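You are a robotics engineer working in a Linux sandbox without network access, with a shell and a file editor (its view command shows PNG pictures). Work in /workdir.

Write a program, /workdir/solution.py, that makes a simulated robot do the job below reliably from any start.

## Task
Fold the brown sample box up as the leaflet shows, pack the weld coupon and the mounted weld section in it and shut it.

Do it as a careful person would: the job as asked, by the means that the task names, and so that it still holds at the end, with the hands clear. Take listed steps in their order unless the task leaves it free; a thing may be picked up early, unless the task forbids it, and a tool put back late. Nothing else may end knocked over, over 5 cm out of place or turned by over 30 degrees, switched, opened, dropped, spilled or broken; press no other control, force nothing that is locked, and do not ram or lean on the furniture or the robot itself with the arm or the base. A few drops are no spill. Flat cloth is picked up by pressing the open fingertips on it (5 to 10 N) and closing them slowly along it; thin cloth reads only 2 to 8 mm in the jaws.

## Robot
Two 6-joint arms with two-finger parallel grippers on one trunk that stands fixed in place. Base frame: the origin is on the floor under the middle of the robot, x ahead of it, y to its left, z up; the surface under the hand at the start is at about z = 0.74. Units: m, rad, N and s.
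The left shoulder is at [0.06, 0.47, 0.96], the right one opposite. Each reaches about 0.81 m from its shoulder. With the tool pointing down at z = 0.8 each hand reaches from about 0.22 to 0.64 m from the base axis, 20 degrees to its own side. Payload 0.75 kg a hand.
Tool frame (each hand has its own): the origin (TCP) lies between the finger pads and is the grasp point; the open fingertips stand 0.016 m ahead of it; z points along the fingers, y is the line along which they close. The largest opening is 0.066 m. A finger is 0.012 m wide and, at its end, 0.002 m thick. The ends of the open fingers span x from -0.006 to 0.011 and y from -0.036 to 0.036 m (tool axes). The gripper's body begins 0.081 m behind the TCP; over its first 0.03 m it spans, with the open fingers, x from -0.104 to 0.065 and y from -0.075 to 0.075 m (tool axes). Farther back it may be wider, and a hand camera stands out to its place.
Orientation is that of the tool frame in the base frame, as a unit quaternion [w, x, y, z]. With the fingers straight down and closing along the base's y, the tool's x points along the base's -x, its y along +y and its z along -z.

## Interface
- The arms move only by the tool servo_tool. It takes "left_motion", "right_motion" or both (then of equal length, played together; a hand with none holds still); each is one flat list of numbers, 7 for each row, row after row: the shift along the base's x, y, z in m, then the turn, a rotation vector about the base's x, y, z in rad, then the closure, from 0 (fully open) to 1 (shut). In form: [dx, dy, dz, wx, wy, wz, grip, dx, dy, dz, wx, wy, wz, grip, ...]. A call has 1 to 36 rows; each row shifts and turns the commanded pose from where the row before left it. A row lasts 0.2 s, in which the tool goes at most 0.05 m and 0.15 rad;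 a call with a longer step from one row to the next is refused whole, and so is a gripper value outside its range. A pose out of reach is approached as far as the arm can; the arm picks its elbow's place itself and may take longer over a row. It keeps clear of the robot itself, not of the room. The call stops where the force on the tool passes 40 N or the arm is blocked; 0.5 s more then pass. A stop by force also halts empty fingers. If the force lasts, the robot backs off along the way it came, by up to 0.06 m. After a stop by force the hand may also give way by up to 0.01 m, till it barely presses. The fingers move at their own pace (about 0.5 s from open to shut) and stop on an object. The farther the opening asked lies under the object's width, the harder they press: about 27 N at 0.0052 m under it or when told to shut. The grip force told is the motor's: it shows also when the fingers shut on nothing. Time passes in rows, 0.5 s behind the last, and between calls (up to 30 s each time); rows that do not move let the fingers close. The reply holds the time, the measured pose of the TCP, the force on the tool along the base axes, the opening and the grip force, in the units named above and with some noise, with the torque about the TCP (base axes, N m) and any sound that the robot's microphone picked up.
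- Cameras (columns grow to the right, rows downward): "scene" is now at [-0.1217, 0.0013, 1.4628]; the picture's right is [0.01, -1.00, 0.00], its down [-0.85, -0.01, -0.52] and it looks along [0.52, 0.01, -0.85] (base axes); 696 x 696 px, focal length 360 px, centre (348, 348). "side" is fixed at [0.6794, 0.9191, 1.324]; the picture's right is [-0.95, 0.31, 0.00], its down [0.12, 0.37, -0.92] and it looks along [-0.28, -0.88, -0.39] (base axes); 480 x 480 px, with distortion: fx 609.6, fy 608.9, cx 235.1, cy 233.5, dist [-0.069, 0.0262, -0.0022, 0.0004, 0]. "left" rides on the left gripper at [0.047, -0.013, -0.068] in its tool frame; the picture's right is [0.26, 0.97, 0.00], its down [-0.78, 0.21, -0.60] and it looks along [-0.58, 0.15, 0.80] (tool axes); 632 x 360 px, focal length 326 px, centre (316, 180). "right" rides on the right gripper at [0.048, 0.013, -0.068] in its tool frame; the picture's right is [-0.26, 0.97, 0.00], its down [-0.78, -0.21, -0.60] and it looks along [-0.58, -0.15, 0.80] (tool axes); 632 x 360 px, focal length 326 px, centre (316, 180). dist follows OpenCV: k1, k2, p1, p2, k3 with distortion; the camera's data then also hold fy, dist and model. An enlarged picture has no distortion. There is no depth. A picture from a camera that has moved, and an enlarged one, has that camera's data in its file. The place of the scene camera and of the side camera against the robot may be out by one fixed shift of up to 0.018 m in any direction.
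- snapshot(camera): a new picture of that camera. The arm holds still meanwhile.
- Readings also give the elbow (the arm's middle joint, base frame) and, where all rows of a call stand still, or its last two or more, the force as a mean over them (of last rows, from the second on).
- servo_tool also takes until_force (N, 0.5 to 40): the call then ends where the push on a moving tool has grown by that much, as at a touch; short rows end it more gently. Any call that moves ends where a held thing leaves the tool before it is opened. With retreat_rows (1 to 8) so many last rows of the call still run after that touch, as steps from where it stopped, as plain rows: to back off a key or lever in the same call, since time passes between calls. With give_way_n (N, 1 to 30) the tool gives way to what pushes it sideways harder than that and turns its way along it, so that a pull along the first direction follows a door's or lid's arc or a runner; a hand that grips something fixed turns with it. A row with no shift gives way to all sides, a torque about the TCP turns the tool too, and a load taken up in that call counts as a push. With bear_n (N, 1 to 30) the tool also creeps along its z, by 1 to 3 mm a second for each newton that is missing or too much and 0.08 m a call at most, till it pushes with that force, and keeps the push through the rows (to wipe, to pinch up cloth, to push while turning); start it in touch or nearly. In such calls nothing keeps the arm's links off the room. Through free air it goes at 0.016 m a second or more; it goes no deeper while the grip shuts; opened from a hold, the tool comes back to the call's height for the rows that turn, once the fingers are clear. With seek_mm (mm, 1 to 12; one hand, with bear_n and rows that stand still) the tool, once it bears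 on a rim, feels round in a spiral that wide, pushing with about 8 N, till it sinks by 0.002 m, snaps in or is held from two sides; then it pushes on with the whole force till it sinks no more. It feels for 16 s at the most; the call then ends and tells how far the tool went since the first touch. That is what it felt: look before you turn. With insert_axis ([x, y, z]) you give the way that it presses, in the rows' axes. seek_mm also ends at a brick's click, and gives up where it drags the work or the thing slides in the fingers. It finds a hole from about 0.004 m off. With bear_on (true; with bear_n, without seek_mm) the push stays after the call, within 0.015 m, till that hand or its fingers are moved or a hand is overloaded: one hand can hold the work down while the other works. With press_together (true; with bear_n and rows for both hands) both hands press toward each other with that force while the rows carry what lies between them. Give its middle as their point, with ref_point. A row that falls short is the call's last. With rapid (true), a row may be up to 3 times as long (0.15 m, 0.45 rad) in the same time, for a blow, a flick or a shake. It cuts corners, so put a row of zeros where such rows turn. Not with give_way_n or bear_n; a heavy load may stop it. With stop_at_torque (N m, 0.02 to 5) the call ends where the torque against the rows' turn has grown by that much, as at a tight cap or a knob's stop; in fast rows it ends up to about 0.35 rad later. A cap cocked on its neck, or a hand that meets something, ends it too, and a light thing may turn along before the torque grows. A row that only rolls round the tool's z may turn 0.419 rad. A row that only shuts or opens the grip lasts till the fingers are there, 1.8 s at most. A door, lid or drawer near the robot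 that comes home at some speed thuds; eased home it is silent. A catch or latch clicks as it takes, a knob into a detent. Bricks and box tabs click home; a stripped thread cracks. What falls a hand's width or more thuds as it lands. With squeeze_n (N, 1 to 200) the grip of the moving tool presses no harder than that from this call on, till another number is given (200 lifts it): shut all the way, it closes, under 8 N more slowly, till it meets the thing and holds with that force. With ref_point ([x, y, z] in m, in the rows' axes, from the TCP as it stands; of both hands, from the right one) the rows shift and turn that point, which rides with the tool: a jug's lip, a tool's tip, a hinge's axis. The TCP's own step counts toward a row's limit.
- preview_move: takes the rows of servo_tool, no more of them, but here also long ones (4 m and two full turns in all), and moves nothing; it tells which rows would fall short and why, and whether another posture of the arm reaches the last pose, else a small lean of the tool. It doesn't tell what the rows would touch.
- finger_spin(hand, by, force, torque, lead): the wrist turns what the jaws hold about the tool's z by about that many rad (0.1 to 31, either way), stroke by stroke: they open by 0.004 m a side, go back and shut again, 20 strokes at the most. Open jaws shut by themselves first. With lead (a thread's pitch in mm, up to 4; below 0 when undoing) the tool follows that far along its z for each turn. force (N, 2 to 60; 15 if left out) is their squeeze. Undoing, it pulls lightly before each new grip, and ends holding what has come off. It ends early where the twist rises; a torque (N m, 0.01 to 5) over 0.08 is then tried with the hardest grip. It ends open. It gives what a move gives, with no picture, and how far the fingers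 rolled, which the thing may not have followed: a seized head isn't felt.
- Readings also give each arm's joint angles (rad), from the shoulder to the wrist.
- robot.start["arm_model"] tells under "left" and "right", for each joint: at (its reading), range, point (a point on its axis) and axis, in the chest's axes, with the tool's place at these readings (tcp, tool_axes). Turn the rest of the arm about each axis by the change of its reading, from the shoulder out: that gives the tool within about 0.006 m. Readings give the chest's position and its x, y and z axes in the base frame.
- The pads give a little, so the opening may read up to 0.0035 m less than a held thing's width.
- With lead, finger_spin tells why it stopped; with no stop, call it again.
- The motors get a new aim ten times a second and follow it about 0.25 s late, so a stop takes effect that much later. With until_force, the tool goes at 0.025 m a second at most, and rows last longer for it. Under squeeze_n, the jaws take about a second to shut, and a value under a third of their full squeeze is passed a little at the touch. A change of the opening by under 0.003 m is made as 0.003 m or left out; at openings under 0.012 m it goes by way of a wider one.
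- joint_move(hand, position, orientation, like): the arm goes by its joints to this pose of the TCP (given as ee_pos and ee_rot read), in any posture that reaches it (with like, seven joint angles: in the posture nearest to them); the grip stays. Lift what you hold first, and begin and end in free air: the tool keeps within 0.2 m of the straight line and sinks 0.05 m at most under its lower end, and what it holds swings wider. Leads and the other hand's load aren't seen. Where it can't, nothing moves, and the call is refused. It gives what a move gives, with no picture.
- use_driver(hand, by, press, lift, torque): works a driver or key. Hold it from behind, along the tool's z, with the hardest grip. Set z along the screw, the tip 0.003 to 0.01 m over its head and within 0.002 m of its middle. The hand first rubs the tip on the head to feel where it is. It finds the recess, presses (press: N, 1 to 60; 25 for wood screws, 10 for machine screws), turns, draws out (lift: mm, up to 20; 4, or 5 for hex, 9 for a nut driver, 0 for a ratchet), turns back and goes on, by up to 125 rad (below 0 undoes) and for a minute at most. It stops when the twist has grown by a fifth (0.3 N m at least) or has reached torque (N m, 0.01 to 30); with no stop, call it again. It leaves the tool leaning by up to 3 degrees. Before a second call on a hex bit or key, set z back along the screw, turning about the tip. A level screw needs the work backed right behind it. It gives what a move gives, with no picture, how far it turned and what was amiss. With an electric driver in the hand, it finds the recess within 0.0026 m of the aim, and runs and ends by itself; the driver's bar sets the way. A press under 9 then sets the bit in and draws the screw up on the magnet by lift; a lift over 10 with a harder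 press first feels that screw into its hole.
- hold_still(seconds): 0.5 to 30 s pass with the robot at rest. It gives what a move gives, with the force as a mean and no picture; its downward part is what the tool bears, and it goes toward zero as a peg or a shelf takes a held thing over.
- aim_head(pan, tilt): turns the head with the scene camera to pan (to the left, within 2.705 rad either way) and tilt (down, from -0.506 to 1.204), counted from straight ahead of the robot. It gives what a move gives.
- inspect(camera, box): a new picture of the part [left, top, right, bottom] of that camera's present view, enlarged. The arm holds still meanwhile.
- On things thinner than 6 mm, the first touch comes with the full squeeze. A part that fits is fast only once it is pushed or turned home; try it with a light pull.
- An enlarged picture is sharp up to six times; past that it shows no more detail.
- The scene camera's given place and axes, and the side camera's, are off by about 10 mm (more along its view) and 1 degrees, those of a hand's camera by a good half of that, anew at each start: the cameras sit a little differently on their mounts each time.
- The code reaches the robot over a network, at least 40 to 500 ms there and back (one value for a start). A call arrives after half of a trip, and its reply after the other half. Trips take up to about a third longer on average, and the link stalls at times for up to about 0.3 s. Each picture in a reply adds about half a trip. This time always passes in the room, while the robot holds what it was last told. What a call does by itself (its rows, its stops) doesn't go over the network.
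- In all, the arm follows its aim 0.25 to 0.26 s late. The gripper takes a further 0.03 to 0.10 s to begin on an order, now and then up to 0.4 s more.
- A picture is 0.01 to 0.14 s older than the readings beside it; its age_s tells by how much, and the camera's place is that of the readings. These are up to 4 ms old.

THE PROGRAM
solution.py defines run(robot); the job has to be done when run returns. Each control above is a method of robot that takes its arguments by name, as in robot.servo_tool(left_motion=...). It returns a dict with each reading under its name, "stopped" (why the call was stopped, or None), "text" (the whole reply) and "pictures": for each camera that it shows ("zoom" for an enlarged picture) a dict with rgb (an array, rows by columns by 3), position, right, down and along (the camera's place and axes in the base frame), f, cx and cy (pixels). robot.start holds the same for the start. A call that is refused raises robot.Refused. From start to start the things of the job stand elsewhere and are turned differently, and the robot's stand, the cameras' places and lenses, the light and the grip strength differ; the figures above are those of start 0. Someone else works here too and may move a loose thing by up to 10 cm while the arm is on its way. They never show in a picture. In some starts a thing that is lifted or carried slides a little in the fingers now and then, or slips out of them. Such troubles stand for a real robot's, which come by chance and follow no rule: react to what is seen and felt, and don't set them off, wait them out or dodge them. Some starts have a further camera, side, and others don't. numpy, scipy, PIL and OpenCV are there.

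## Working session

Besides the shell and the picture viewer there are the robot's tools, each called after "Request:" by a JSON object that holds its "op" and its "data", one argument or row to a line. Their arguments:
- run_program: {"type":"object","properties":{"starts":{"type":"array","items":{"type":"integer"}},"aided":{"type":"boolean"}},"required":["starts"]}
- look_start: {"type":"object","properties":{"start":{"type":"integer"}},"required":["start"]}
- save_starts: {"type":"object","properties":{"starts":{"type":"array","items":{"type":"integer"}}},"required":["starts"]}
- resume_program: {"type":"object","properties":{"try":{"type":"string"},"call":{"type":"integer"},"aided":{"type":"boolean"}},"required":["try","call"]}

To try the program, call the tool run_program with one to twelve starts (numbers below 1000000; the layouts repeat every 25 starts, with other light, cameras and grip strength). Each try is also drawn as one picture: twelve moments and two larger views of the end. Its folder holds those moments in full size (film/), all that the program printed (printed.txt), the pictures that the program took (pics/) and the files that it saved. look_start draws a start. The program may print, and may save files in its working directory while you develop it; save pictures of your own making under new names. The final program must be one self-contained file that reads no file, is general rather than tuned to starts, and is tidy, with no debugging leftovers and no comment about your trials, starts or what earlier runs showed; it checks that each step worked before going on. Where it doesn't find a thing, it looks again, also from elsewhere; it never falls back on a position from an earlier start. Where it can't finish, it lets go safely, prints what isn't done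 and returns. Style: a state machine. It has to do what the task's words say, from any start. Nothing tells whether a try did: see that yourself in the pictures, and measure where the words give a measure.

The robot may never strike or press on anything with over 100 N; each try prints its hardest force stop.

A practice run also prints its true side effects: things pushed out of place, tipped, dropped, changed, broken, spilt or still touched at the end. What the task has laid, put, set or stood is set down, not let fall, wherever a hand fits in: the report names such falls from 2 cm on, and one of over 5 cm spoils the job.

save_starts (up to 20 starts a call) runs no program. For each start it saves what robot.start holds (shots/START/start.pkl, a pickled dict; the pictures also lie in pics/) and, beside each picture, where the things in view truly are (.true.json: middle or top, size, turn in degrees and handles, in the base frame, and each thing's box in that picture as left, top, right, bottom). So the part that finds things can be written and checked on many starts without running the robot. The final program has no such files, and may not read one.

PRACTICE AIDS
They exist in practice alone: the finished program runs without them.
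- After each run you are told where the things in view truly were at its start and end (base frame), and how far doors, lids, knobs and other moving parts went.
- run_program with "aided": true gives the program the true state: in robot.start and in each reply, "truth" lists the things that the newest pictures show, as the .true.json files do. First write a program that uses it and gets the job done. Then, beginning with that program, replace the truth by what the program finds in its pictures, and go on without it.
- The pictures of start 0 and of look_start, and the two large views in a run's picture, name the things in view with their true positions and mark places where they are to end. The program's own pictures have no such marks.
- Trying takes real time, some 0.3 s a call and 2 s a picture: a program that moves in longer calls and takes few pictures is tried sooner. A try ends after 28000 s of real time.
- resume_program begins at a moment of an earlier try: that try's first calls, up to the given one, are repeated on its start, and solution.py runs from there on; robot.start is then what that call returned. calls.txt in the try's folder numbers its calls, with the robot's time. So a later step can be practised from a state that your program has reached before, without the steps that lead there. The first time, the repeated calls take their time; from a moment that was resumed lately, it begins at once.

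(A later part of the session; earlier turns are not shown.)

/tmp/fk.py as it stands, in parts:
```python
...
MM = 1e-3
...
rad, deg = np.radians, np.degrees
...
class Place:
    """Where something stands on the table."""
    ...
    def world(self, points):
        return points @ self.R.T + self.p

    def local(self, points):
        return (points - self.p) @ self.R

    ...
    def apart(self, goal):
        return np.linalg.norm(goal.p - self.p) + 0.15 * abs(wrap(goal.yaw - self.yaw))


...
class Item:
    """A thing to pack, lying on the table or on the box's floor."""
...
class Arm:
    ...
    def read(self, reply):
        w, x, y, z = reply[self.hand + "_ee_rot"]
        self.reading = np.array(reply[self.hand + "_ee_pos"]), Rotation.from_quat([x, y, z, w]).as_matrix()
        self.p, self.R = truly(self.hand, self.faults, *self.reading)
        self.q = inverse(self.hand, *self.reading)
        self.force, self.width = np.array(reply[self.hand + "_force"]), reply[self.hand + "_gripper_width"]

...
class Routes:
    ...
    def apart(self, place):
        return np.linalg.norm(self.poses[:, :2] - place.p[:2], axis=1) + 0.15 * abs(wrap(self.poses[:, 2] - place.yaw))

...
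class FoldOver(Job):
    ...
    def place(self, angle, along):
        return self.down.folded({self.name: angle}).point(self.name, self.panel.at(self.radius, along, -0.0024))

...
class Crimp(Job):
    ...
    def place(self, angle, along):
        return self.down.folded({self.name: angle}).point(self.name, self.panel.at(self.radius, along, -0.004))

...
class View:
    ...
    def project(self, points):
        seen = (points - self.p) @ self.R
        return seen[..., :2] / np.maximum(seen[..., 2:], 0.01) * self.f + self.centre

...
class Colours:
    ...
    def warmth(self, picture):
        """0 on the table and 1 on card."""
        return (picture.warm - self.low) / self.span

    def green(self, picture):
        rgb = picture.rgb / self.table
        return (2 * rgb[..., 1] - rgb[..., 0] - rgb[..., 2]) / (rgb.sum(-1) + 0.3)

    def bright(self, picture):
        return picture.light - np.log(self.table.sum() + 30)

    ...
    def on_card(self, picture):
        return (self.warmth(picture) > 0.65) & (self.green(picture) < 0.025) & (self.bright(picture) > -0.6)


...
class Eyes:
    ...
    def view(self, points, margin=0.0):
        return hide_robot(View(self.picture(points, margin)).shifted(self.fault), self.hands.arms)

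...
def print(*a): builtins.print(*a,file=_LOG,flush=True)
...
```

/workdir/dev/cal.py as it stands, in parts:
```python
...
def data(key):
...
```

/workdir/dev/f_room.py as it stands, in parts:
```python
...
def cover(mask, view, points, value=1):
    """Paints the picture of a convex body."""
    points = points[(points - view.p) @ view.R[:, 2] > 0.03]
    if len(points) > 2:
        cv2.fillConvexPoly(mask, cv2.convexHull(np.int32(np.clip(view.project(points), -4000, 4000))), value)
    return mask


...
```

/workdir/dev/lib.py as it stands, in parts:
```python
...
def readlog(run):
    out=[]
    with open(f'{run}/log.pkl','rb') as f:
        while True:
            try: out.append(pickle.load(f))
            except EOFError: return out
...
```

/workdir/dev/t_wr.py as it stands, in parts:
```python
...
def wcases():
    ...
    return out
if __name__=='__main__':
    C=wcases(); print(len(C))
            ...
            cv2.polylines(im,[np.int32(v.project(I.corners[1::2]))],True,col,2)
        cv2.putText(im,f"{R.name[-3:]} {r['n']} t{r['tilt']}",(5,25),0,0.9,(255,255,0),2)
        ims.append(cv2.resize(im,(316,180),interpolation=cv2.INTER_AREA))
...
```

View /tmp/a.png

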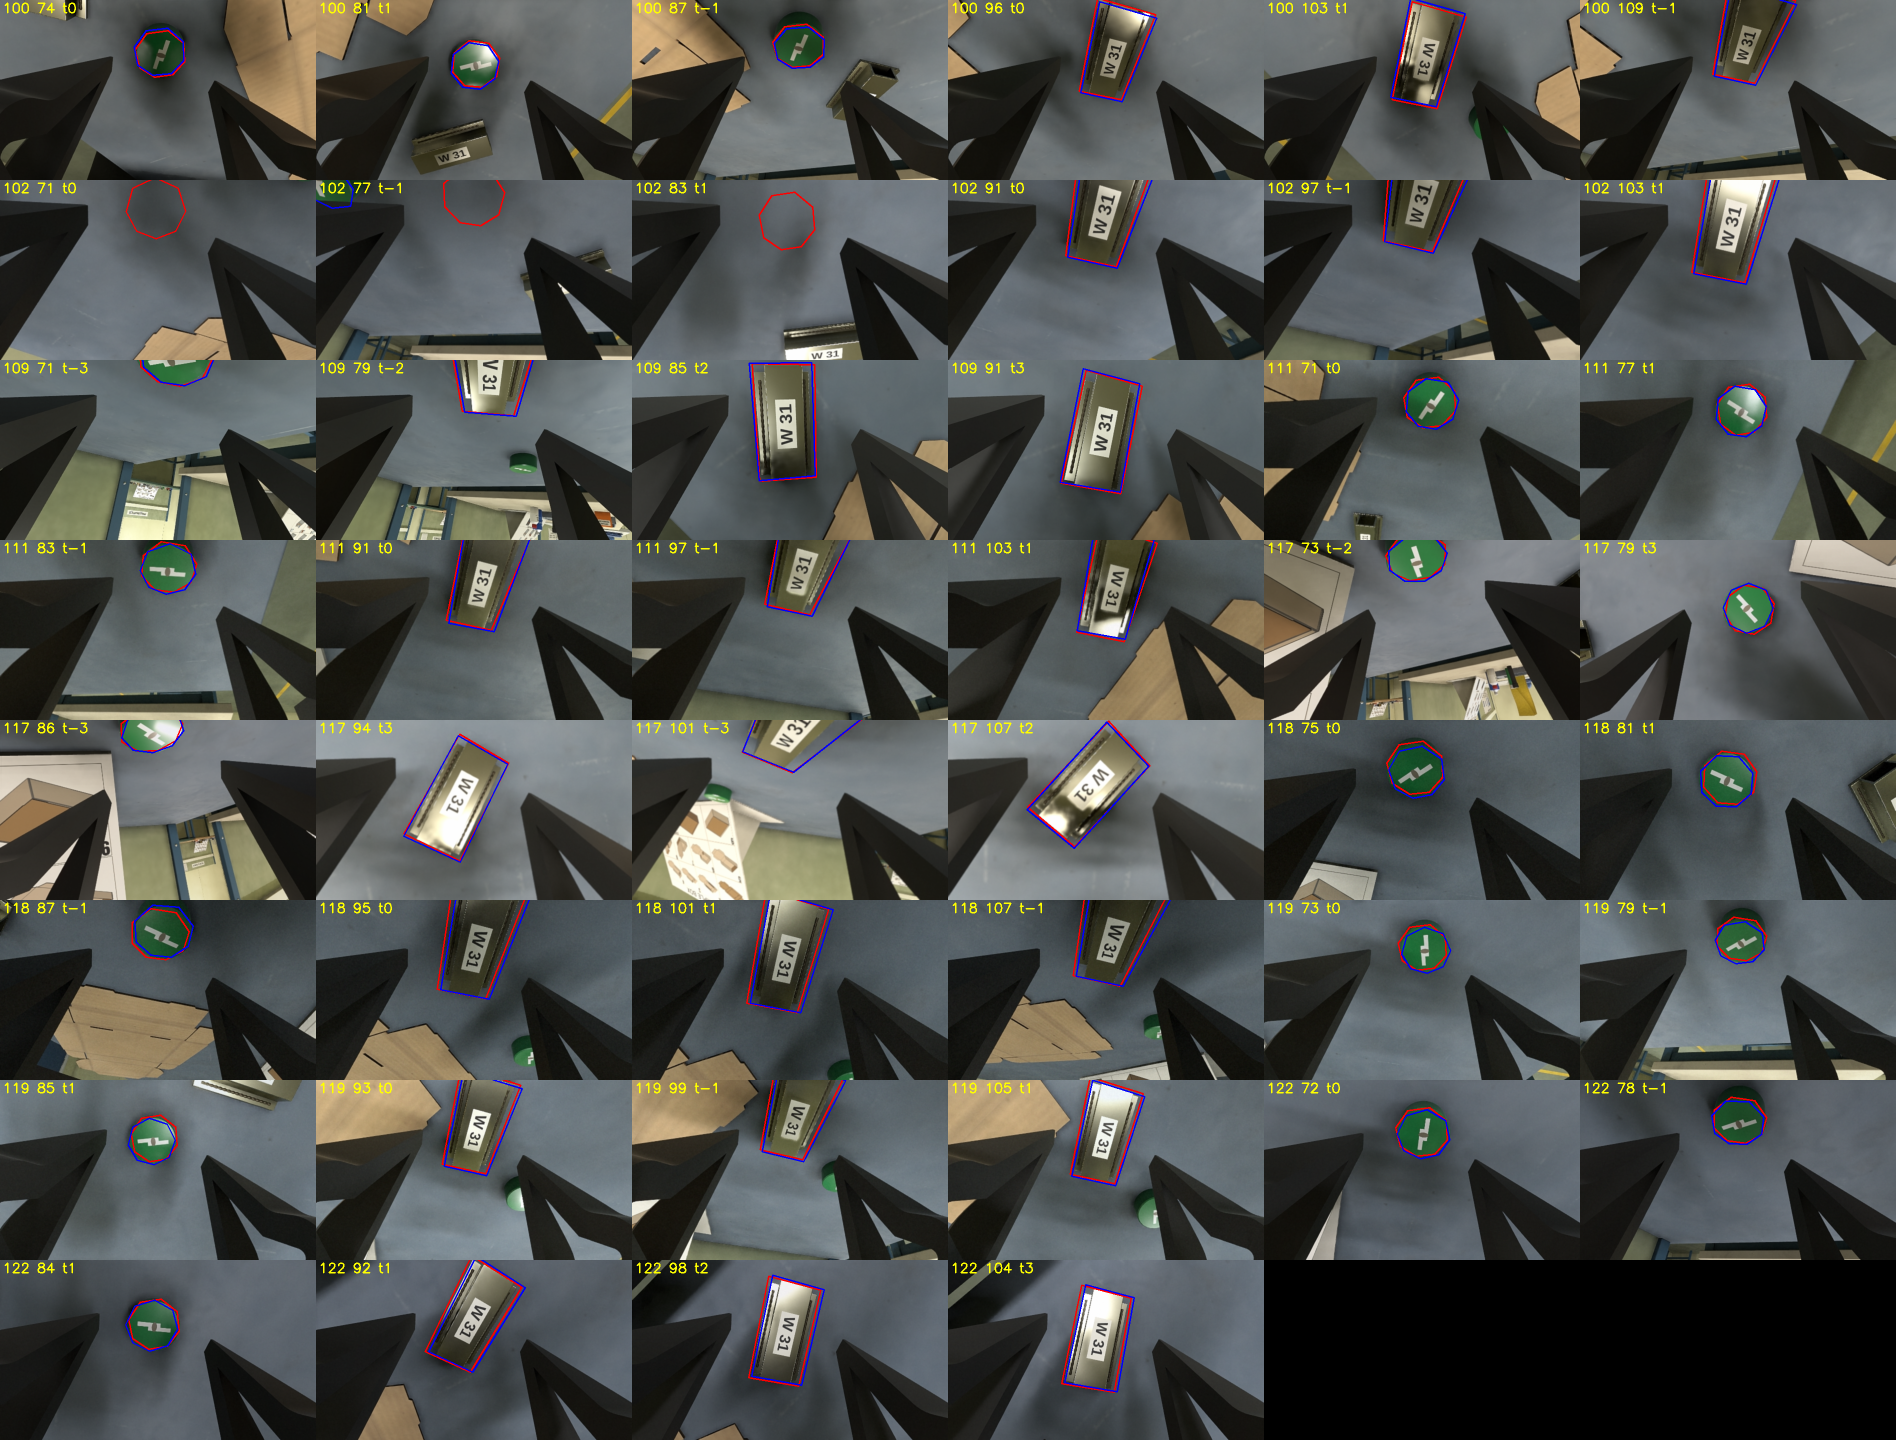

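```bash
cd /workdir/dev; cat > t_wr2.py <<'EOF'
exec(open('/workdir/dev/t_wr.py').read().split("if __name__")[0])
C=wcases()
def thing(v,c):
    w,g,b=c.warmth(v),c.green(v),c.bright(v)
    table=(abs(w)<0.2)&(abs(g)<0.025)&(b<0.36)
    card=c.on_card(v)
    return table,card
ims=[]
for R,r,v,c,it,tr in C:
    if r['up']>0.05: continue
    table,card=thing(v,c)
    im=np.zeros(v.rgb.shape,np.uint8)+255; im[table]=(90,90,130); im[card]=(200,150,80); im[v.hidden>0]=0
    cv2.polylines(im,[np.int32(v.project(tr.corners[1::2]))],True,(255,0,0),2)
    cv2.putText(im,f"{R.name[-3:]} {r['n']} t{r['tilt']}",(5,25),0,0.9,(255,255,0),2)
    ims.append(cv2.resize(im,(256,146),interpolation=cv2.INTER_AREA))
while len(ims)%6: ims.append(ims[0]*0)
cv2.imwrite('/tmp/a.png',np.vstack([np.hstack(ims[i:i+6]) for i in range(0,len(ims),6)])[...,::-1])
EOF
python3 t_wr2.py
```

```text
(no output)
```

View /tmp/a.png

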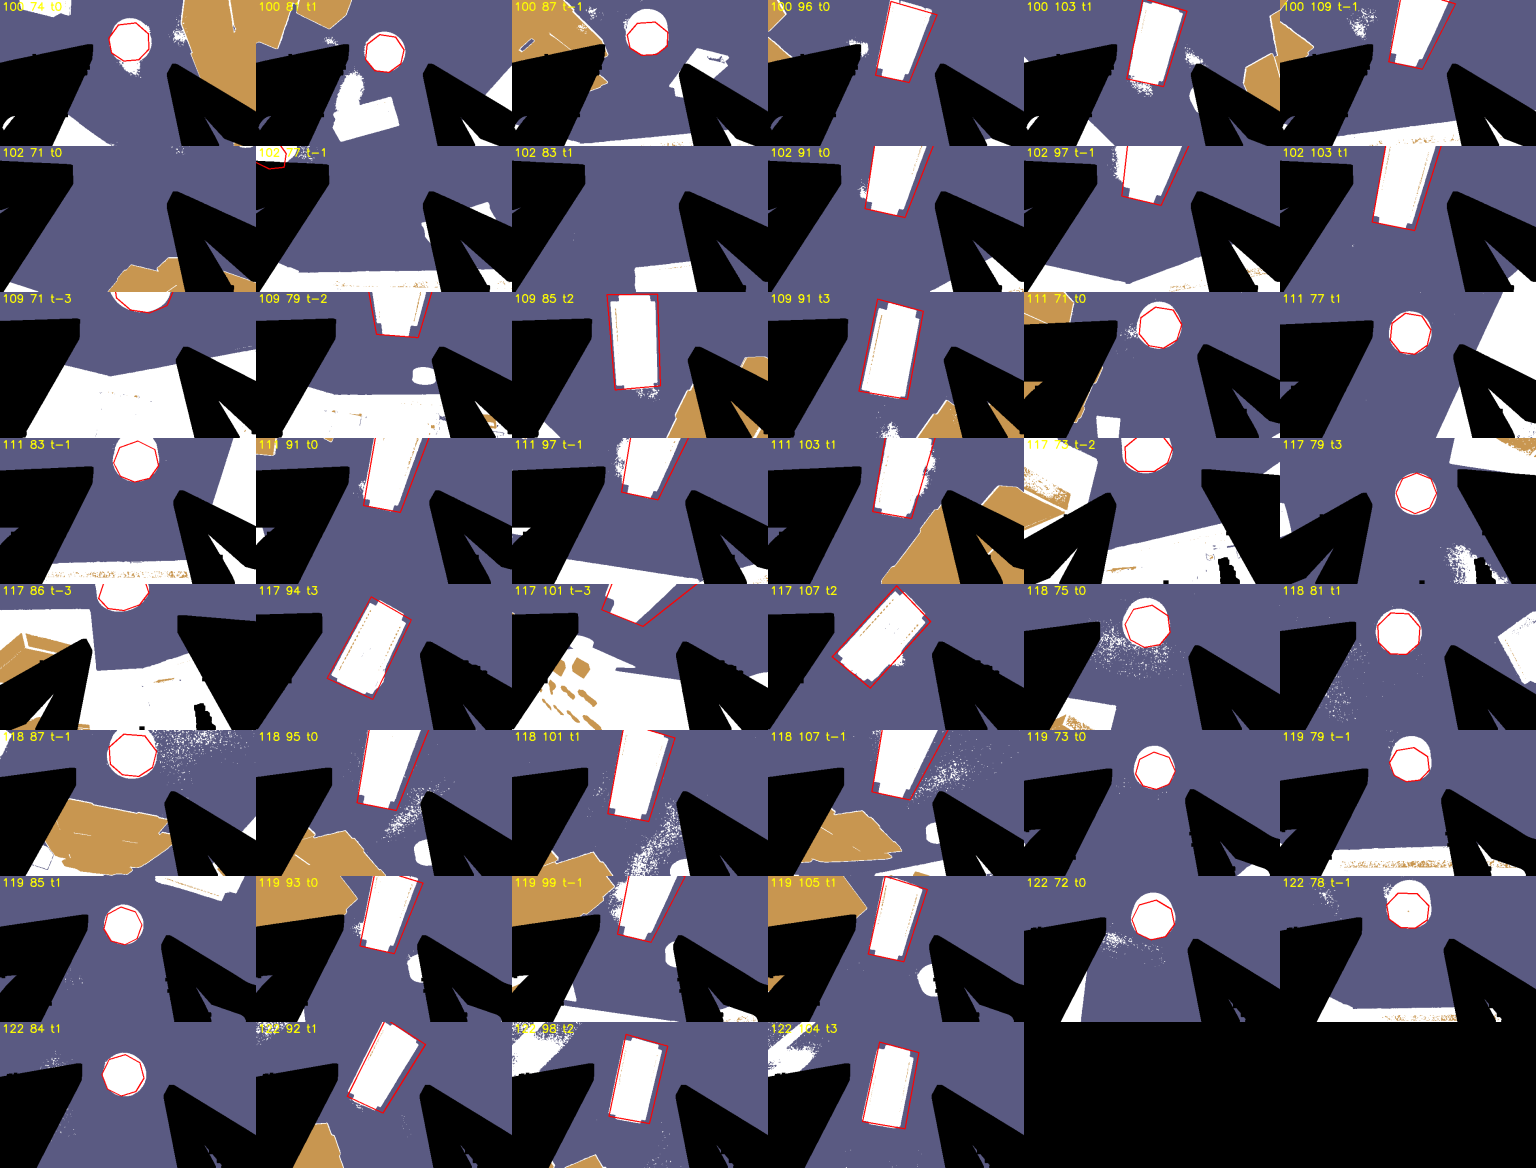

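```bash
cd /workdir/dev; cp -r /workdir/dev /workdir/backup5 2>/dev/null; cat ed.py; cat >> f_room.py <<'EOF'


def align(item, view, colours):
    """The small shift that best fits the item's silhouette to a close view, or None where no shift makes it fit."""
    table = (abs(colours.warmth(view)) < 0.24) & (abs(colours.green(view)) < 0.035) & (colours.bright(view) < 0.36)
    votes = np.float32((0.5 - (table | colours.on_card(view))) * (1 - view.hidden))
    narrowed = np.where(item.corners[:, 2:] > item.base + MM, [1, 1 if item.round else 0.66, 1], 1)
    shape, shift = item.place.world(item.place.local(item.corners) * narrowed), np.zeros(3)

    def covered(shift):
        return cover(np.zeros_like(votes), view, shape + shift)

    for step in (0.005, 0.0013):
        shift = max((shift + step * np.array([x, y, 0]) for x, y in product((0, -1, 1, -2, 2, -3, 3), repeat=2)),
                    key=lambda shift: np.vdot(covered(shift), votes))
    inside = covered(shift)
    around = cv2.dilate(inside, np.ones((41, 41))) - cv2.dilate(inside, np.ones((13, 13)))
    return shift if np.vdot(inside, votes) >= 0.8 * np.vdot(inside, abs(votes)) and np.vdot(around, votes) <= 0 else None
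EOF
cat > t_wr3.py <<'EOF'
exec(open('/workdir/dev/t_wr.py').read().split("if __name__")[0])
C=wcases(); rng=np.random.default_rng(0)
for R,r,v,c,it,tr in C:
    if r['up']>0.05: continue
    out=[]; t0=time.time()
    for d,dy in ((0,0),(0.012,0),(0.016,0),(0.03,0),(0.05,0),(0,15),(0.01,30),(0.0,80)):
        a=rng.uniform(0,6.3); base=tr if it.place.apart(Place(*tr.place.p[:2],it.place.yaw))<0.02 else it
        if dy and it.round: continue
        I=Item(it.name,Place(*(base.place.p[:2]+d*np.array([np.cos(a),np.sin(a)])),base.place.yaw+rad(dy)))
        s=align(I,v,c)
        out.append('  -' if s is None else '%3.0f'%(1000*np.linalg.norm(I.place.p+s-tr.place.p)))
    print(R.name[-3:],r['n'],'%2d'%r['tilt'],it.name[:5],*out,'%.2f'%((time.time()-t0)/len(out)))
EOF
python3 t_wr3.py
```

```text
def edit(f,*pairs):
    s=open('/workdir/dev/'+f).read()
    for a,b in pairs:
        assert a in s,(f,a); s=s.replace(a,b,1)
    open('/workdir/dev/'+f,'w').write(s)
def between(f,a,b,new):
    s=open('/workdir/dev/'+f).read(); i=s.index(a); j=s.index(b,i) if b else len(s)
    open('/workdir/dev/'+f,'w').write(s[:i]+new+s[j:])
100 74  0 mount   2   2   1   -   - 0.02
100 81  1 mount   1   1   1   -   - 0.02
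100 87 -1 mount   2   2   2   -   - 0.02
100 96  0 weld    0   1   0   -   -   -   -   - 0.02
100 103  1 weld    2   2   2   -   -   -   -   - 0.02
100 109 -1 weld    2   2   2   -   -   4   -   - 0.02
102 71  0 mount   -   -   - 112   - 0.02
102 77 -1 mount   - 101   -   -   - 0.02
102 83  1 mount   -   -   -   -   - 0.02
102 91  0 weld    1   1   2   9   -   4   -   - 0.02
102 97 -1 weld    0   1   1  13   -  10  14   - 0.02
102 103  1 weld    1   2   2   -   -   4   -   - 0.02
109 71 -3 mount   3   2   3   -  50 0.02
109 79 -2 weld    1   2   1   -   -   7   -   - 0.02
109 85  2 weld    1   1   1   -   -   -   -   - 0.03
109 91  3 weld    1   2   2   -   -   -   -   - 0.02
111 71  0 mount   0   1   1   -  75 0.03
111 77  1 mount   1   0   1   3   - 0.03
111 83 -1 mount   0   0   1   8   - 0.02
111 91  0 weld    2   1   0   -   -   -   -   - 0.03
111 97 -1 weld    0   0   0  11   -   6   -   - 0.04
111 103  1 weld    3   2   2  11   -   5   -   - 0.04
117 73 -2 mount   1   2   2   -   - 0.03
117 79  3 mount   0   1   1   -   - 0.03
117 86 -3 mount   2   2   3   8   - 0.02
117 94  3 weld    1   2   2   -   -   -   -   - 0.02
117 101 -3 weld    1   2   2  11   -   6  11   - 0.03
117 107  2 weld    1   2   2   -   -   -   -   - 0.04
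118 75  0 mount   2   2   3   -  73 0.03
118 81  1 mount   1   2   1   -   - 0.03
118 87 -1 mount   2   1   2   -   - 0.03
118 95  0 weld    1   1   3  14   -   3   -   - 0.03
118 101  1 weld    1   2   2   -   -   -   -   - 0.03
118 107 -1 weld    2   2   2   -   -   4   -   - 0.03
119 73  0 mount   2   2   2   -   - 0.03
119 79 -1 mount   2   2   2   -   - 0.02
119 85  1 mount   1   1   2   -   - 0.02
119 93  0 weld    2   2   1   -   -   -   -   - 0.03
119 99 -1 weld    2   1   2   -   -   6   -   - 0.05
119 105  1 weld    1   1   1   -   -   -   -   - 0.04
122 72  0 mount   1   2   2   -   - 0.03
122 78 -1 mount   2   1   2   -   - 0.04
122 84  1 mount   1   1   1   -   - 0.03
122 92  1 weld    1   2   2   -   -   -   -   - 0.03
122 98  2 weld    1   1   2   -   -   -   -   - 0.03
122 104  3 weld    1   1   2   -   -   -   -   - 0.03
```

```bash
cd /workdir/dev; grep -n "Drag" -A22 /workdir/runs/059_start117/out.txt | grep -n "" | sed -n 1,400p | grep -B12 -A14 "e\[[^]]*[0-9][0-9][0-9]" | cut -c1-260 | head -60
```

```text
25:116:  do 143 t=327 cpu=45 Drag move the box 3.3 (441,-15,176) ->(341,-45,236) l dir45 tilt38 q[-50 62 54 -41 69 99] | r dir-135 tilt38 q[39 51 77 6 14 76] |
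26:117-144 travel l[117 38 105] e[2 -2 -1] F[6 -7 1] | r[-115 40 106] e[0 0 2] F[4 4 0]  
27:118-146 touch l[116 39 13] e[1 -1 -1] F[6 -7 2] | r[-115 41 12] e[0 1 0] F[4 4 2]  
28:119-147 settle l[113 42 13] e[-2 2 -1] F[-3 3 1]  
29:120-148 touch l[112 43 13] e[-3 3 5] F[-1 2 2] | r[-115 40 6] e[0 0 0] F[5 3 2]  
30:121-149 touch l[113 42 7] e[-2 2 2] F[3 -4 2] | r[-115 40 4] e[0 0 1] F[5 4 2]  
31:122-150 touch l[113 42 6] e[-2 2 4] F[1 -2 5] | r[-116 39 3] e[-1 -1 3] F[4 4 4] box=(441,-12,176.0,0) 
32:123-151 touch l[112 42 6] e[-3 2 7] F[7 -8 7]  
33:124-152 perform l[111 43 5] e[-4 3 0] F[4 -7 8] | r[-120 36 3] e[-5 -4 0] F[6 5 5] box=(441,-12,177.0,0) 
34:125-153 perform l[80 176 6] e[-7 7 0] F[5 -5 6] | r[44 -69 3] e[5 -13 0] F[4 9 8] lid=23.7 box=(348,-40,-116.0,0) left hand out of reach, approached as far as the arm can: row 28 (row 28: joint 2 at its end (1 is at the shoulder); short by 0.0 m and 0.0 rad
35:126-154 let_go l[67 168 24] e[-14 -8 -12] F[-6 10 -4] | r[54 -74 28] e[10 -5 -4] F[-5 -8 -4] box=(348,-40,-115.0,0) 
36:127-155 leave l[99 94 108] e[-13 10 -12] F[0 0 -3] | r[-120 -16 116] e[-2 -10 -4] F[-1 0 -4]  
37:128-156 travel l[82 95 125] e[428 416 -149] F[8 13 0] | r[-105 -1 133] e[-458 -149 -141] F[-11 1 -4]  left hand out of reach, approached as far as the arm can: row 1 (row 1: the arm would meet the other arm; short by 0.01 m and 0.017 rad)
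38:129-157 home l[91 91 129] e[436 412 -145] F[8 12 2] | r[-104 2 142] e[-457 -146 -132] F[6 -2 -3]  right hand out of reach, approached as far as the arm can: row 4 (row 4: the arm would meet the other arm; short by 0.003 m and 0.017 rad) the right forearm le
39:130-  look 159 (348,-42,244)   | err(1,-0,-0.1) 
40:131:  do 159 t=366 cpu=48 Drag move the box 4.3 (348,-42,244) ->(388,-72,294) l dir45 tilt38 q[-52 59 61 -26 26 122] | r dir-135 tilt20 q[38 30 114 35 34 123] |
41:132-160 travel l[110 79 139] e[110 -27 35] F[13 8 0] | r[-79 15 146] e[-194 -25 42] F[-15 4 -3]  left hand out of reach, approached as far as the arm can: row 5 (row 5: the arm would meet the other arm; short by 0.003 m and 0.035 rad)
42:133-161 travel l[111 78 139] e[111 -28 35] F[12 7 0] | r[-78 14 145] e[-193 -26 41] F[-12 3 -3]  
43:134-163 touch l[109 79 136] e[109 -27 124] F[11 7 1] | r[-80 13 142] e[-195 -27 130] F[-5 1 1]  left hand out of reach, approached as far as the arm can: row 1 (row 1: the arm would meet the other arm; short by 0.02 m and 0.017 rad) right hand out of reach
44:135-164 settle l[108 79 135] e[108 -27 123] F[-2 -3 1] | r[-78 13 139] e[-193 -27 127] F[4 -2 -3]  left hand out of reach, approached as far as the arm can: row 1 (row 1: the arm would meet the other arm; short by 0.011 m and 0.07 rad) right hand out of rea
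45:136-move the box: stopped in row 1 (left hand): the arm was blocked (hand on the other arm); the commanded pose is now the measured one
46:137-165 give_up l[109 79 136] e[0 -1 0] F[-3 -5 -1] | r[-78 13 140] e[0 0 0] F[4 -1 -1]  
47:138-166 let_go l[110 79 152] e[1 0 -4] F[0 0 -3] | r[-80 13 158] e[-1 0 -2] F[-2 0 -4]  
48:139-167 leave l[87 -57 152] e[1 -1 -3] F[0 0 -3] | r[-85 45 159] e[-1 1 -1] F[-1 0 -3]  
49:140-168 travel l[83 -66 169] e[581 -159 -105] F[17 -4 0] | r[-79 35 169] e[-346 290 -105] F[-9 11 -3]  left hand out of reach, approached as far as the arm can: row 1 (row 1: the arm would meet the other arm; short by 0.018 m and 0.035 rad) right hand out o
50:141-169 home l[85 -68 181] e[583 -162 -93] F[14 -4 5] | r[-69 36 176] e[-337 291 -98] F[-2 -5 -7]  right hand out of reach, approached as far as the arm can: row 4 (row 4: the arm would meet the other arm; short by 0.004 m and 0.017 rad)
51:142-  look 171 (347,-42,244)  Rbe=71 | err(1,-1,-0.3) Rbe:71/0
52:143:  do 171 t=384 cpu=51 Drag move the box 4.2 (347,-42,244) ->(387,-72,294) l dir45 tilt38 q[-52 59 61 -26 26 122] | r dir-135 tilt20 q[38 30 114 35 34 123] |
53:144-172 travel l[115 72 181] e[115 -34 77] F[11 7 8] | r[-64 20 177] e[-179 -20 72] F[-5 1 -8]  left hand out of reach, approached as far as the arm can: row 1 (row 1: the arm would meet the other arm; short by 0.003 m and 0.052 rad) right hand out of reac
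54:145-174 touch l[116 73 177] e[116 -33 165] F[10 7 8] | r[-64 19 173] e[-179 -21 161] F[-6 0 -6]  left hand out of reach, approached as far as the arm can: row 1 (row 1: the arm would meet the other arm; short by 0.039 m and 0.017 rad) right hand out of reac
55:146-175 settle l[119 67 171] e[119 -39 158] F[8 2 3] | r[-60 18 165] e[-175 -22 153] F[-13 5 -5]  left hand out of reach, approached as far as the arm can: row 1 (row 1: the arm would meet the other arm; short by 0.026 m and 0.122 rad) right hand out of rea
56:147-176 touch l[119 69 171] e[119 -37 164] F[6 2 4] | r[-62 19 165] e[-177 -21 159] F[-5 2 -4]  the right wrist leant on something, up to 6 N
57:148-177 touch l[119 69 169] e[119 -37 166] F[8 2 5] | r[-62 20 165] e[-177 -20 161] F[-6 1 -5]  the right wrist leant on something, up to 4 N
58:149-178 touch l[119 69 169] e[119 -37 169] F[7 2 7]  the right wrist leant on something, up to 4 N
59:150-179 perform l[119 77 232] e[119 -29 63] F[7 8 3] | r[-64 31 232] e[-179 -9 68] F[0 1 0]  left hand out of reach, approached as far as the arm can: row 4 (row 4: the arm is stretched; short by 0.04 m and 0.0 rad) the right forearm leant on something,
60:151-move the box: stopped in row 4 (right hand): the arm was blocked (hand on the other arm); the commanded pose is now the measured one
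61:152-180 give_up l[119 76 230] e[0 -1 -2] F[9 9 5] | r[-64 30 231] e[0 -1 -1] F[-2 -1 -2]  
62:153-181 let_go l[120 73 244] e[0 -3 -6] F[-5 -8 0] | r[-64 28 245] e[0 -2 -6] F[-3 1 -3]  
63:154-182 leave l[89 -69 244] e[-2 -2 -6] F[-7 -1 1] | r[-63 43 245] e[-1 -1 -6] F[-1 2 -3]  
64:155-183 travel l[87 -79 243] e[585 -171 -31] F[11 -4 2] | r[-58 33 243] e[-327 286 -31] F[-10 13 -4]  left hand out of reach, approached as far as the arm can: row 1 (row 1: the arm would meet the other arm; short by 0.034 m and 0.052 rad) right hand out of
65:156-184 home l[113 -69 286] e[611 -162 12] F[0 -2 5] | r[-25 49 279] e[-294 302 5] F[-7 7 -6]  left hand out of reach, approached as far as the arm can: row 2 (row 2: the arm is stretched; short by 0.013 m and 0.052 rad)
66:157-  look 186 (347,-42,244)   | err(1,-1,-0.4) Rbe:71/0
67:158:  do 187 t=405 cpu=56 Drag move the box 4.2 (347,-42,244) ->(387,-72,294) l dir45 tilt38 q[-52 59 61 -26 26 122] | r dir-135 tilt20 q[38 30 114 35 34 123] |
68:159-188 travel l[141 95 266] e[141 -11 161] F[10 3 7] | r[-30 72 265] e[-145 32 161] F[-16 6 -6]  left hand out of reach, approached as far as the arm can: row 4 (row 4: the arm would meet the other arm; short by 0.012 m and 0.052 rad)
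69:160-190 touch l[143 92 251] e[143 -14 238] F[13 5 12] | r[-28 70 250] e[-143 30 237] F[-15 5 -9]  right hand out of reach, approached as far as the arm can: row 1 (row 1: the arm would meet the other arm; short by 0.026 m and 0.017 rad)
70:161-191 settle l[139 84 241] e[139 -22 228] F[13 2 18] | r[-27 66 246] e[-142 26 233] F[-12 4 -16]  right hand out of reach, approached as far as the arm can: row 1 (row 1: the arm would meet the other arm; short by 0.022 m and 0.14 rad)
71:162-192 touch l[140 85 240] e[140 -21 233] F[12 1 19] | r[-28 67 246] e[-143 27 240] F[-9 3 -16]  
72:163-193 touch l[139 85 237] e[139 -21 234] F[14 3 19] | r[-29 68 245] e[-144 28 242] F[-11 2 -15]  
73:164-194 touch l[139 85 235] e[139 -21 235] F[11 -3 19] | r[-29 69 244] e[-144 29 243] F[-11 3 -15]  
74:165-195 touch l[140 86 234] e[140 -20 236] F[11 0 20] | r[-29 69 242] e[-144 29 244] F[-10 2 -15]  
75:166-196 touch l[139 86 230] e[139 -20 235] F[10 -3 19] | r[-29 70 239] e[-144 30 244] F[-10 3 -16]  
76:167-197 touch l[139 86 228] e[139 -20 236] F[12 0 19] | r[-29 70 237] e[-144 30 245] F[-10 2 -15]  
77:168-198 touch l[140 86 225] e[140 -20 237] F[11 -1 19] | r[-29 69 234] e[-144 29 246] F[-10 3 -14]  
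78:169-199 perform l[125 104 296] e[125 -2 71] F[5 4 2] | r[-34 88 378] e[-149 48 144] F[9 -1 -6]  left hand out of reach, approached as far as the arm can: row 3 (row 3: the arm is stretched; short by 0.014 m and 0.0 rad)
79:170-200 perform l[33 149 288] e[96 47 63] F[1 2 0] | r[-85 134 363] e[-130 -44 129] F[3 -2 0]  right hand out of reach, approached as far as the arm can: row 10 (row 10: the arm is stretched; short by 0.005 m and 0.017 rad)
80:171-201 let_go l[33 149 298] e[0 0 -20] F[2 0 -1] | r[-86 134 355] e[-1 0 -38] F[-7 6 2]  right hand out of reach, approached as far as the arm can: row 3 (row 3: the arm is stretched; short by 0.011 m and 0.0 rad)
81:172-202 leave l[91 47 299] e[0 1 -19] F[6 0 -1] | r[3 128 356] e[-1 1 -37] F[-1 8 2]  
82:173-203 travel l[-497 92 255] e[2 1 -19] F[3 3 1] | r[269 -252 236] e[0 1 -38] F[1 3 2]  
83:174-204 home l[-497 94 253] e[1 2 -21] F[0 0 2] | r[269 -252 235] e[0 1 -39] F[1 0 1]  
84:175-  look 206 (348,-42,244)   | err(1,-0,-0.2) Rbe:73/0
```

```bash
cd /workdir/dev; grep -n "stopped\|force stop" /workdir/runs/059_start10[025]/out.txt /workdir/runs/059_start115/out.txt | cut -c1-330
```

```text
/workdir/runs/059_start100/out.txt:695:752 perform l[87 24 86] e[-4 -21 -13] F[-2 1 -1] lid=21.3 box=(511,62,143.0,1) stopped in row 7 (left hand): the held thing left the tool; the commanded pose is now the measured one
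/workdir/runs/059_start100/out.txt:696:back wall: stopped in row 7 (left hand): the held thing left the tool; the commanded pose is now the measured one
/workdir/runs/059_start100/out.txt:760:820 settle l[-44 6 55] e[-14 -5 36] F[3 1 3] w25 wt=93.7 fw=89.4 iw=85.5 Lfe=89.6 stopped in row 2 (left hand): the force on the tool passed its limit at 48 N (the readings are from after the stop); the commanded pose is now the measured one
/workdir/runs/059_start100/out.txt:761:weld coupon: stopped in row 2 (left hand): the force on the tool passed its limit at 48 N (the readings are from after the stop); the commanded pose is now the measured one
/workdir/runs/059_start102/out.txt:337:375 perform r[-1 -76 6] e[-1 2 0] F[-1 -1 0] w19 fw=89.5 iw=98.6 lid=20.6 box=(438,-29,17.0,0) stopped in row 3 (left hand): the force on the tool passed its limit at 40 N (the readings are from after the stop); the commanded pose is now the measured one
/workdir/runs/059_start102/out.txt:338:inner wall: stopped in row 3 (left hand): the force on the tool passed its limit at 40 N (the readings are from after the stop); the commanded pose is now the measured one
/workdir/runs/059_start102/out.txt:586:636 settle l[-334 219 19] e[0 3 9] F[0 -1 6]  stopped in row 2 (left hand): the force on the tool passed its limit at 40 N (the readings are from after the stop); the commanded pose is now the measured one
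/workdir/runs/059_start102/out.txt:587:weld coupon: stopped in row 2 (left hand): the force on the tool passed its limit at 40 N (the readings are from after the stop); the commanded pose is now the measured one
/workdir/runs/059_start102/out.txt:597:647 ferry l[-320 247 26] e[-290 236 -43] F[-1 -1 -1]  stopped in row 6 (left hand): the held thing left the tool; the commanded pose is now the measured one
/workdir/runs/059_start102/out.txt:598:weld coupon: stopped in row 6 (left hand): the held thing left the tool; the commanded pose is now the measured one
/workdir/runs/059_start105/out.txt:319:356 perform l[4 -73 3] e[4 -2 -3] F[-1 0 4] w29 | r[0 48 2] e[0 -2 0] F[0 3 6] fw=88.7 wt=96.9 iw=61.4 stopped in row 7 (left hand): the held thing left the tool; the commanded pose is now the measured one
/workdir/runs/059_start105/out.txt:326:363 perform l[1 -79 6] e[1 -1 0] F[-1 1 0] w19 lid=21.5 iw=98.9 box=(455,15,156.0,0) stopped in row 3 (right hand): the force on the tool passed its limit at 40 N (the readings are from after the stop); the commanded pose is now the measured one
/workdir/runs/059_start105/out.txt:327:inner wall: stopped in row 3 (right hand): the force on the tool passed its limit at 40 N (the readings are from after the stop); the commanded pose is now the measured one
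/workdir/runs/059_start115/out.txt:487:532 perform l[135 216 1] e[21 -4 -2] F[1 0 4]  stopped in row 5 (left hand): the force on the tool passed its limit at 40 N (the readings are from after the stop); the commanded pose is now the measured one
/workdir/runs/059_start115/out.txt:488:right wing: stopped in row 5 (left hand): the force on the tool passed its limit at 40 N (the readings are from after the stop); the commanded pose is now the measured one
```

```bash
cd /workdir/runs; sed -n 328,341p 059_start102/out.txt | cut -c1-200; echo; sed -n 318,330p 059_start105/out.txt | cut -c1-200; echo; sed -n 474,490p 059_start115/out.txt | cut -c1-200; echo; sed -n 750,775p 059_start100/out.txt | cut -c1-220
```

```text
366 perform r[-3 -54 41] e[-3 -3 -4] F[-10 -3 8] w56 Rfe=93.4 Rs=90.6 wt=98.4 iw=12.6 
367 perform r[-1 -39 38] e[-1 -3 -2] F[-6 -4 7] w36 iw=14.6 
368 perform r[-4 -39 20] e[-4 -2 -8] F[2 1 5] w31 Rfe=91.1 iw=43.3 
369 perform r[-5 -66 2] e[-5 5 -4] F[0 1 17] w30 | l[1 48 2] e[1 -2 -1] F[2 -4 18] Rfe=89.9 iw=54.4 
370 perform r[-3 -77 3] e[-3 1 -3] F[6 2 -5] w8 Rs=88.9 wt=71.0 iw=109.1 box=(439,-31,17.0,0) 
371 perform r[-3 -74 3] e[-3 4 -3] F[8 6 -5] w13  
372 perform r[-2 -77 3] e[-2 1 -3] F[-10 -6 0] w9 wt=76.7 iw=103.6 
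373 perform r[-2 -74 3] e[-2 4 -3] F[11 6 -6] w13 fw=89.5 wt=75.0 
374 perform r[-2 -78 6] e[-2 0 0] F[-11 -8 4] w9 fw=90.5 wt=80.8 iw=99.7 lid=19.5 box=(439,-31,17.0,1) heard: click, click
375 perform r[-1 -76 6] e[-1 2 0] F[-1 -1 0] w19 fw=89.5 iw=98.6 lid=20.6 box=(438,-29,17.0,0) stopped in row 3 (left hand): the force on the tool passed its limit at 40 N (the readings are from after
inner wall: stopped in row 3 (left hand): the force on the tool passed its limit at 40 N (the readings are from after the stop); the commanded pose is now the measured one
376 give_up r[2 -81 7] e[3 -5 2] F[4 1 4] lid=21.6 box=(439,-23,18.0,0) 
377 let_go r[-1 -83 73] e[-2 -2 -5] F[1 0 -3]  
378 let_go l[1 50 19] e[-1 3 -6] F[2 -5 -5]  

355 perform l[3 -39 22] e[3 -3 -6] F[6 -2 5] w33 iw=38.7 
356 perform l[4 -73 3] e[4 -2 -3] F[-1 0 4] w29 | r[0 48 2] e[0 -2 0] F[0 3 6] fw=88.7 wt=96.9 iw=61.4 stopped in row 7 (left hand): the held thing left the tool; the commanded pose is now the measure
357 perform l[4 -72 3] e[4 -1 -3] F[-3 0 11] w29 | r[0 48 3] e[0 -2 0] F[-3 -9 12]  
358 perform l[1 -78 5] e[1 0 -1] F[-11 3 0] w8 fw=90.0 wt=70.6 iw=109.5 box=(457,17,156.0,0) 
359 perform l[1 -75 4] e[1 3 -2] F[-13 3 1] w14 iw=108.4 
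360 perform l[1 -79 3] e[1 -1 -3] F[11 -5 2] w9 wt=79.0 iw=101.4 
361 perform l[2 -75 2] e[2 3 -4] F[-10 4 -2] w13  
362 perform l[2 -79 6] e[2 -1 0] F[13 -7 4] w9 wt=80.2 iw=100.3 box=(456,17,156.0,1) heard: click, click
363 perform l[1 -79 6] e[1 -1 0] F[-1 1 0] w19 lid=21.5 iw=98.9 box=(455,15,156.0,0) stopped in row 3 (right hand): the force on the tool passed its limit at 40 N (the readings are from after the stop
inner wall: stopped in row 3 (right hand): the force on the tool passed its limit at 40 N (the readings are from after the stop); the commanded pose is now the measured one
364 give_up l[-1 -85 8] e[-2 -6 3] F[0 -1 2] iw=98.0 box=(456,9,156.0,0) 
365 let_go l[1 -85 73] e[3 0 -5] F[-1 0 -4]  
366 let_go r[1 50 19] e[1 2 -7] F[-1 -6 -4]  

518 perform l[55 -38 30] e[0 -2 -1] F[10 1 0] w40 lid=19.4 Rw=1.3 box=(514,-14,86.0,0) 
519 leave l[93 39 118] e[2 -1 -2] F[0 0 -3] w40  
520 travel l[398 238 282] e[-19 -41 8] F[-1 -4 2] w40  
521 travel l[416 276 273] e[-1 -2 -1] F[0 -4 1] w40  
  look 523 (518,-11,87)   | err(1,-1,0.2) 
  do 523 t=1263 cpu=125 FoldOver right wing 0.8 (518,-11,87)  l dir180 tilt50 q[-36 31 127 -103 41 62] | r dir30 tilt15 q[51 44 81 18 50 102] |
524 travel l[139 219 101] e[0 -1 0] F[1 -1 3] | r[-31 173 115] e[-1 4 -2] F[-4 3 1]  
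526 perform r[-30 172 15] e[0 3 -1] F[0 0 1] lid=16.9 
527 settle r[-29 171 14] e[1 2 -2] F[2 -1 2] lid=15.6 
528 touch l[140 220 9] e[1 0 -1] F[2 3 2]  
529 touch l[140 220 2] e[1 0 -1] F[2 3 2]  
530 touch l[139 220 1] e[0 0 1] F[6 5 9] box=(514,-14,87.0,0) 
531 touch l[139 220 1] e[1 0 3] F[12 10 19] box=(514,-14,87.0,1) 
532 perform l[135 216 1] e[21 -4 -2] F[1 0 4]  stopped in row 5 (left hand): the force on the tool passed its limit at 40 N (the readings are from after the stop); the commanded pose is now the measur
right wing: stopped in row 5 (left hand): the force on the tool passed its limit at 40 N (the readings are from after the stop); the commanded pose is now the measured one
533 give_up l[135 216 1] e[0 -1 0] F[-2 -2 0] | r[-30 172 13] e[0 0 0] F[3 -1 0]  
534 let_go l[135 217 22] e[1 1 0] F[-2 -4 -6] | r[-31 172 30] e[-1 1 -3] F[1 0 -4] lid=18.1 box=(513,-14,87.0,0) 

809 travel l[-24 -202 144] e[25 -15 37] F[0 0 1]  
810 travel l[-51 -189 107] e[-2 -2 0] F[8 0 1]  
812 perform l[-50 -189 12] e[-1 -2 1] F[-2 -1 3]  
813 settle l[-49 -189 10] e[0 -2 -2] F[-2 0 2]  
814 settle l[-48 -186 6] e[1 1 -5] F[-5 0 0]  
815 perform l[-48 -186 5] e[1 1 -3] F[7 0 2] w25  
816 ferry l[-39 -87 66] e[-9 -97 25] F[-13 -1 -3] w25 bw=21.7 box=(439,49,140.0,0) 
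817 ferry l[-37 2 55] e[-7 -9 13] F[2 -3 10] w25 fw=90.5 Lfe=90.8 box=(407,5,132.0,0) 
818 settle l[-37 2 55] e[-7 -9 13] F[10 -4 20] w25 wt=89.8 iw=89.3 
819 touch l[-43 6 54] e[-13 -5 36] F[14 -5 35] w25 wt=92.3 iw=86.8 box=(408,5,132.0,0) 
820 settle l[-44 6 55] e[-14 -5 36] F[3 1 3] w25 wt=93.7 fw=89.4 iw=85.5 Lfe=89.6 stopped in row 2 (left hand): the force on the tool passed its limit at 48 N (the readings are from after the stop); the commanded pose is
weld coupon: stopped in row 2 (left hand): the force on the tool passed its limit at 48 N (the readings are from after the stop); the commanded pose is now the measured one
821 ferry l[-45 -91 63] e[4 96 37] F[3 0 -2] w25 box=(496,85,151.0,0) 
822 ferry l[-52 -180 26] e[-2 7 0] F[-1 2 5] w26 bw=20.5 box=(551,167,149.0,0) 
823 settle l[-50 -182 26] e[-1 5 0] F[7 3 3] w26 box=(552,168,149.0,0) 
824 touch l[-51 -192 24] e[-1 -5 9] F[4 1 13] w26 box=(556,175,152.0,0) 
825 settle l[-52 -192 24] e[-3 -5 9] F[12 2 20] w26 box=(557,174,152.0,0) 
826 touch l[-55 -192 24] e[-6 -6 14] F[7 2 22] w26 box=(559,173,152.0,0) 
827 touch l[-55 -193 23] e[-6 -6 17] F[14 3 24] w25 box=(560,172,152.0,0) 
828 set_down l[-46 -191 8] e[3 -4 -15] F[1 -1 2] box=(562,172,152.0,0) 
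829 let_go l[-46 -191 25] e[0 1 -3] F[-6 0 -3]  
830 leave l[-44 -191 114] e[2 1 -6] F[-5 0 -2]  
831 travel l[322 -185 277] e[-42 -16 3] F[-4 -1 1]  
832 travel l[365 -170 269] e[1 -1 -5] F[-4 -2 1]  
833 home l[366 -170 270] e[2 0 -4] F[0 1 1]  
  look 835 (558,171,152)   | err(1,3,0.2) 
```

```bash
cd /workdir/dev; cat > /tmp/q.py <<'EOF'
exec(open('/workdir/dev/data.py').read())
for run,a,b in (('059_start102',366,376),('059_start105',356,364)):
    L=readlog('/workdir/runs/'+run)
    for n in range(a,b): print(n,np.round(L[n]['left_force']),np.round(L[n]['right_force']),L[n]['left_ee_pos'][2],L[n]['right_ee_pos'][2])
    print(L[b-1]['text'][:400])
import re
for d in sorted(glob.glob('/workdir/runs/05[789]_*')):
    L=readlog(d); 
    for n,x in enumerate(L):
        if 'click, click' in x.get('text','') and n<700 and 'left_force' in x and 'right_force' in x: print(d[-12:],n,np.round(x['left_force']),np.round(x['right_force']),'|',np.round(L[n+1]['left_force']),np.round(L[n+1]['right_force']))
EOF
python3 /tmp/q.py
```

```text
366 [ 2. -3. 22.] [-8. -6.  8.] 0.761 0.7984
367 [ 1. -1. 25.] [-5. -6.  7.] 0.761 0.7949
368 [ 2. -2. 24.] [2. 2. 5.] 0.761 0.7774
369 [ 3. -3. 18.] [-0.  1. 17.] 0.7611 0.7589
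370 [ 0. -0. 19.] [ 5.  4. -5.] 0.7613 0.7597
371 [ 1.  0. 18.] [ 6.  8. -5.] 0.7614 0.7587
372 [ 1. -1. 17.] [-8. -8.  0.] 0.7614 0.7598
373 [ 0. -1. 17.] [ 9.  9. -6.] 0.7615 0.759
374 [ 0.  2. 20.] [ -8. -11.   4.] 0.7618 0.7628
375 [-0. -1.  0.] [-0. -1.  0.] 0.7646 0.763
time_s: 767.1
left_ee_pos: [0.4262, 0.0177, 0.7646]
left_ee_rot: [0.048, -0.184, 0.942, -0.277]
left_force: [-0.1, -0.7, 0.5]
left_mean force: [-0.42, 1.86, 20.39]
left_moment: [-0.01, -0.01, 0.05]
left_gripper_width: 0.0
left_grip_force: 0.1
left_joint angles: [0.82, 0.785, 0.0, 1.501, 0.588, 0.377, 0.705]
left_elbow: [0.234, 0.284, 1.1301]
right_ee_pos: [0.4604, -0.1029, 0.763]
right_ee_rot: [0.
356 [ 1. -0.  4.] [-1. -3.  6.] 0.7601 0.7531
357 [ 3. -2. 11.] [ 7.  7. 12.] 0.7601 0.7531
358 [ 9. -6. -0.] [ 4.  4. 14.] 0.762 0.7532
359 [10. -8.  1.] [ 4.  5. 13.] 0.7613 0.7533
360 [-9.  9.  2.] [ 3.  4. 14.] 0.7606 0.7532
361 [ 8. -8. -2.] [ 2.  3. 13.] 0.7596 0.7533
362 [-10.  12.   4.] [ 1.  2. 16.] 0.7628 0.7535
363 [ 1. -1. -0.] [1. 1. 1.] 0.7627 0.7564
time_s: 778.6
left_ee_pos: [0.4877, 0.0933, 0.7627]
left_ee_rot: [-0.003, 0.164, 0.984, 0.074]
left_force: [0.8, -1.1, -0.3]
left_mean force: [-9.36, 9.57, 3.7]
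left_moment: [0.0, 0.0, -0.02]
left_gripper_width: 0.0194
left_grip_force: 0.0
left_joint angles: [0.763, 1.127, 0.0, 0.695, -0.12, 1.41, 0.457]
left_elbow: [0.274, 0.2649, 1.035]
right_ee_pos: [0.4225, -0.03, 0.7564]
right_ee_rot: [-0.247
s/057_start1 368 [-10.  12.   7.] [ 0. -2. 22.] | [-4.  6.  4.] [-0. -0. 21.]
s/057_start3 369 [-8.  7.  0.] [-0. -1. 20.] | [-1.  1.  2.] [-0. -2. 22.]
s/057_start6 347 [ 1. -2. 19.] [-6. -5.  0.] | [-0. -1. 20.] [-2. -2.  5.]
s/057_start9 463 [-11.  16.   9.] [-1. -2. 16.] | [ 3. -1.  8.] [ 1. -1. 16.]
058_start104 375 [-8. 10.  5.] [-4. -3. 27.] | [-2.  4.  8.] [-1. -2. 24.]
058_start112 352 [-2.  2. 24.] [-8. -9.  1.] | [ 2. -3. 20.] [-4. -4.  3.]
058_start113 398 [-1.  2. 25.] [ -9. -12.   9.] | [-1.  1. 23.] [-4. -6.  8.]
058_start116 473 [-6. 11.  1.] [-0. -2. 24.] | [-2.  4.  1.] [-1. -1. 24.]
058_start118 366 [-1.  2. 20.] [-6. -6.  1.] | [-1.  2. 22.] [-2. -4.  4.]
058_start119 462 [-12.  11.   6.] [ 0.  0. 22.] | [0. 1. 0.] [ 1.  0. 20.]
058_start121 374 [ 0.  1. 22.] [-10. -11.   7.] | [-0.  1. 22.] [-4. -6.  4.]
059_start100 491 [ 0.  1. 22.] [-8. -6.  0.] | [ 2.  0. 21.] [-3. -2.  1.]
059_start102 374 [ 0.  2. 20.] [ -8. -11.   4.] | [-0. -1.  0.] [-0. -1.  0.]
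059_start105 362 [-10.  12.   4.] [ 1.  2. 16.] | [ 1. -1. -0.] [1. 1. 1.]
059_start107 349 [-12.  16.   8.] [-1. -3. 25.] | [-2.  5.  5.] [-1. -2. 23.]
059_start110 385 [-12.  16.   9.] [-3. -3. 26.] | [-2.  4.  3.] [-2. -2. 24.]
059_start114 414 [-0. -1. 20.] [-8. -7.  0.] | [-0. -2. 20.] [-3. -2.  2.]
059_start115 337 [-0.  1. 21.] [-7. -7.  3.] | [ 0.  0. 21.] [ 0. -3.  5.]
059_start117 479 [-1.  2. 24.] [-10. -10.   3.] | [ 0.  1. 20.] [-3. -3.  0.]
059_start120 472 [-2.  0. 24.] [-10. -14.  10.] | [-1.  0. 23.] [-3. -4.  8.]
059_start122 377 [-8.  5. -1.] [ 0.  0. 19.] | [ 0. -1.  0.] [ 0.  0. 19.]
059_start123 494 [ 1. -0. 21.] [-7. -7.  1.] | [ 1. -2. 21.] [2. 1. 1.]
059_start124 357 [-10.  14.  -0.] [ 1.  1. 22.] | [-1.  2.  3.] [ 1.  0. 22.]
```

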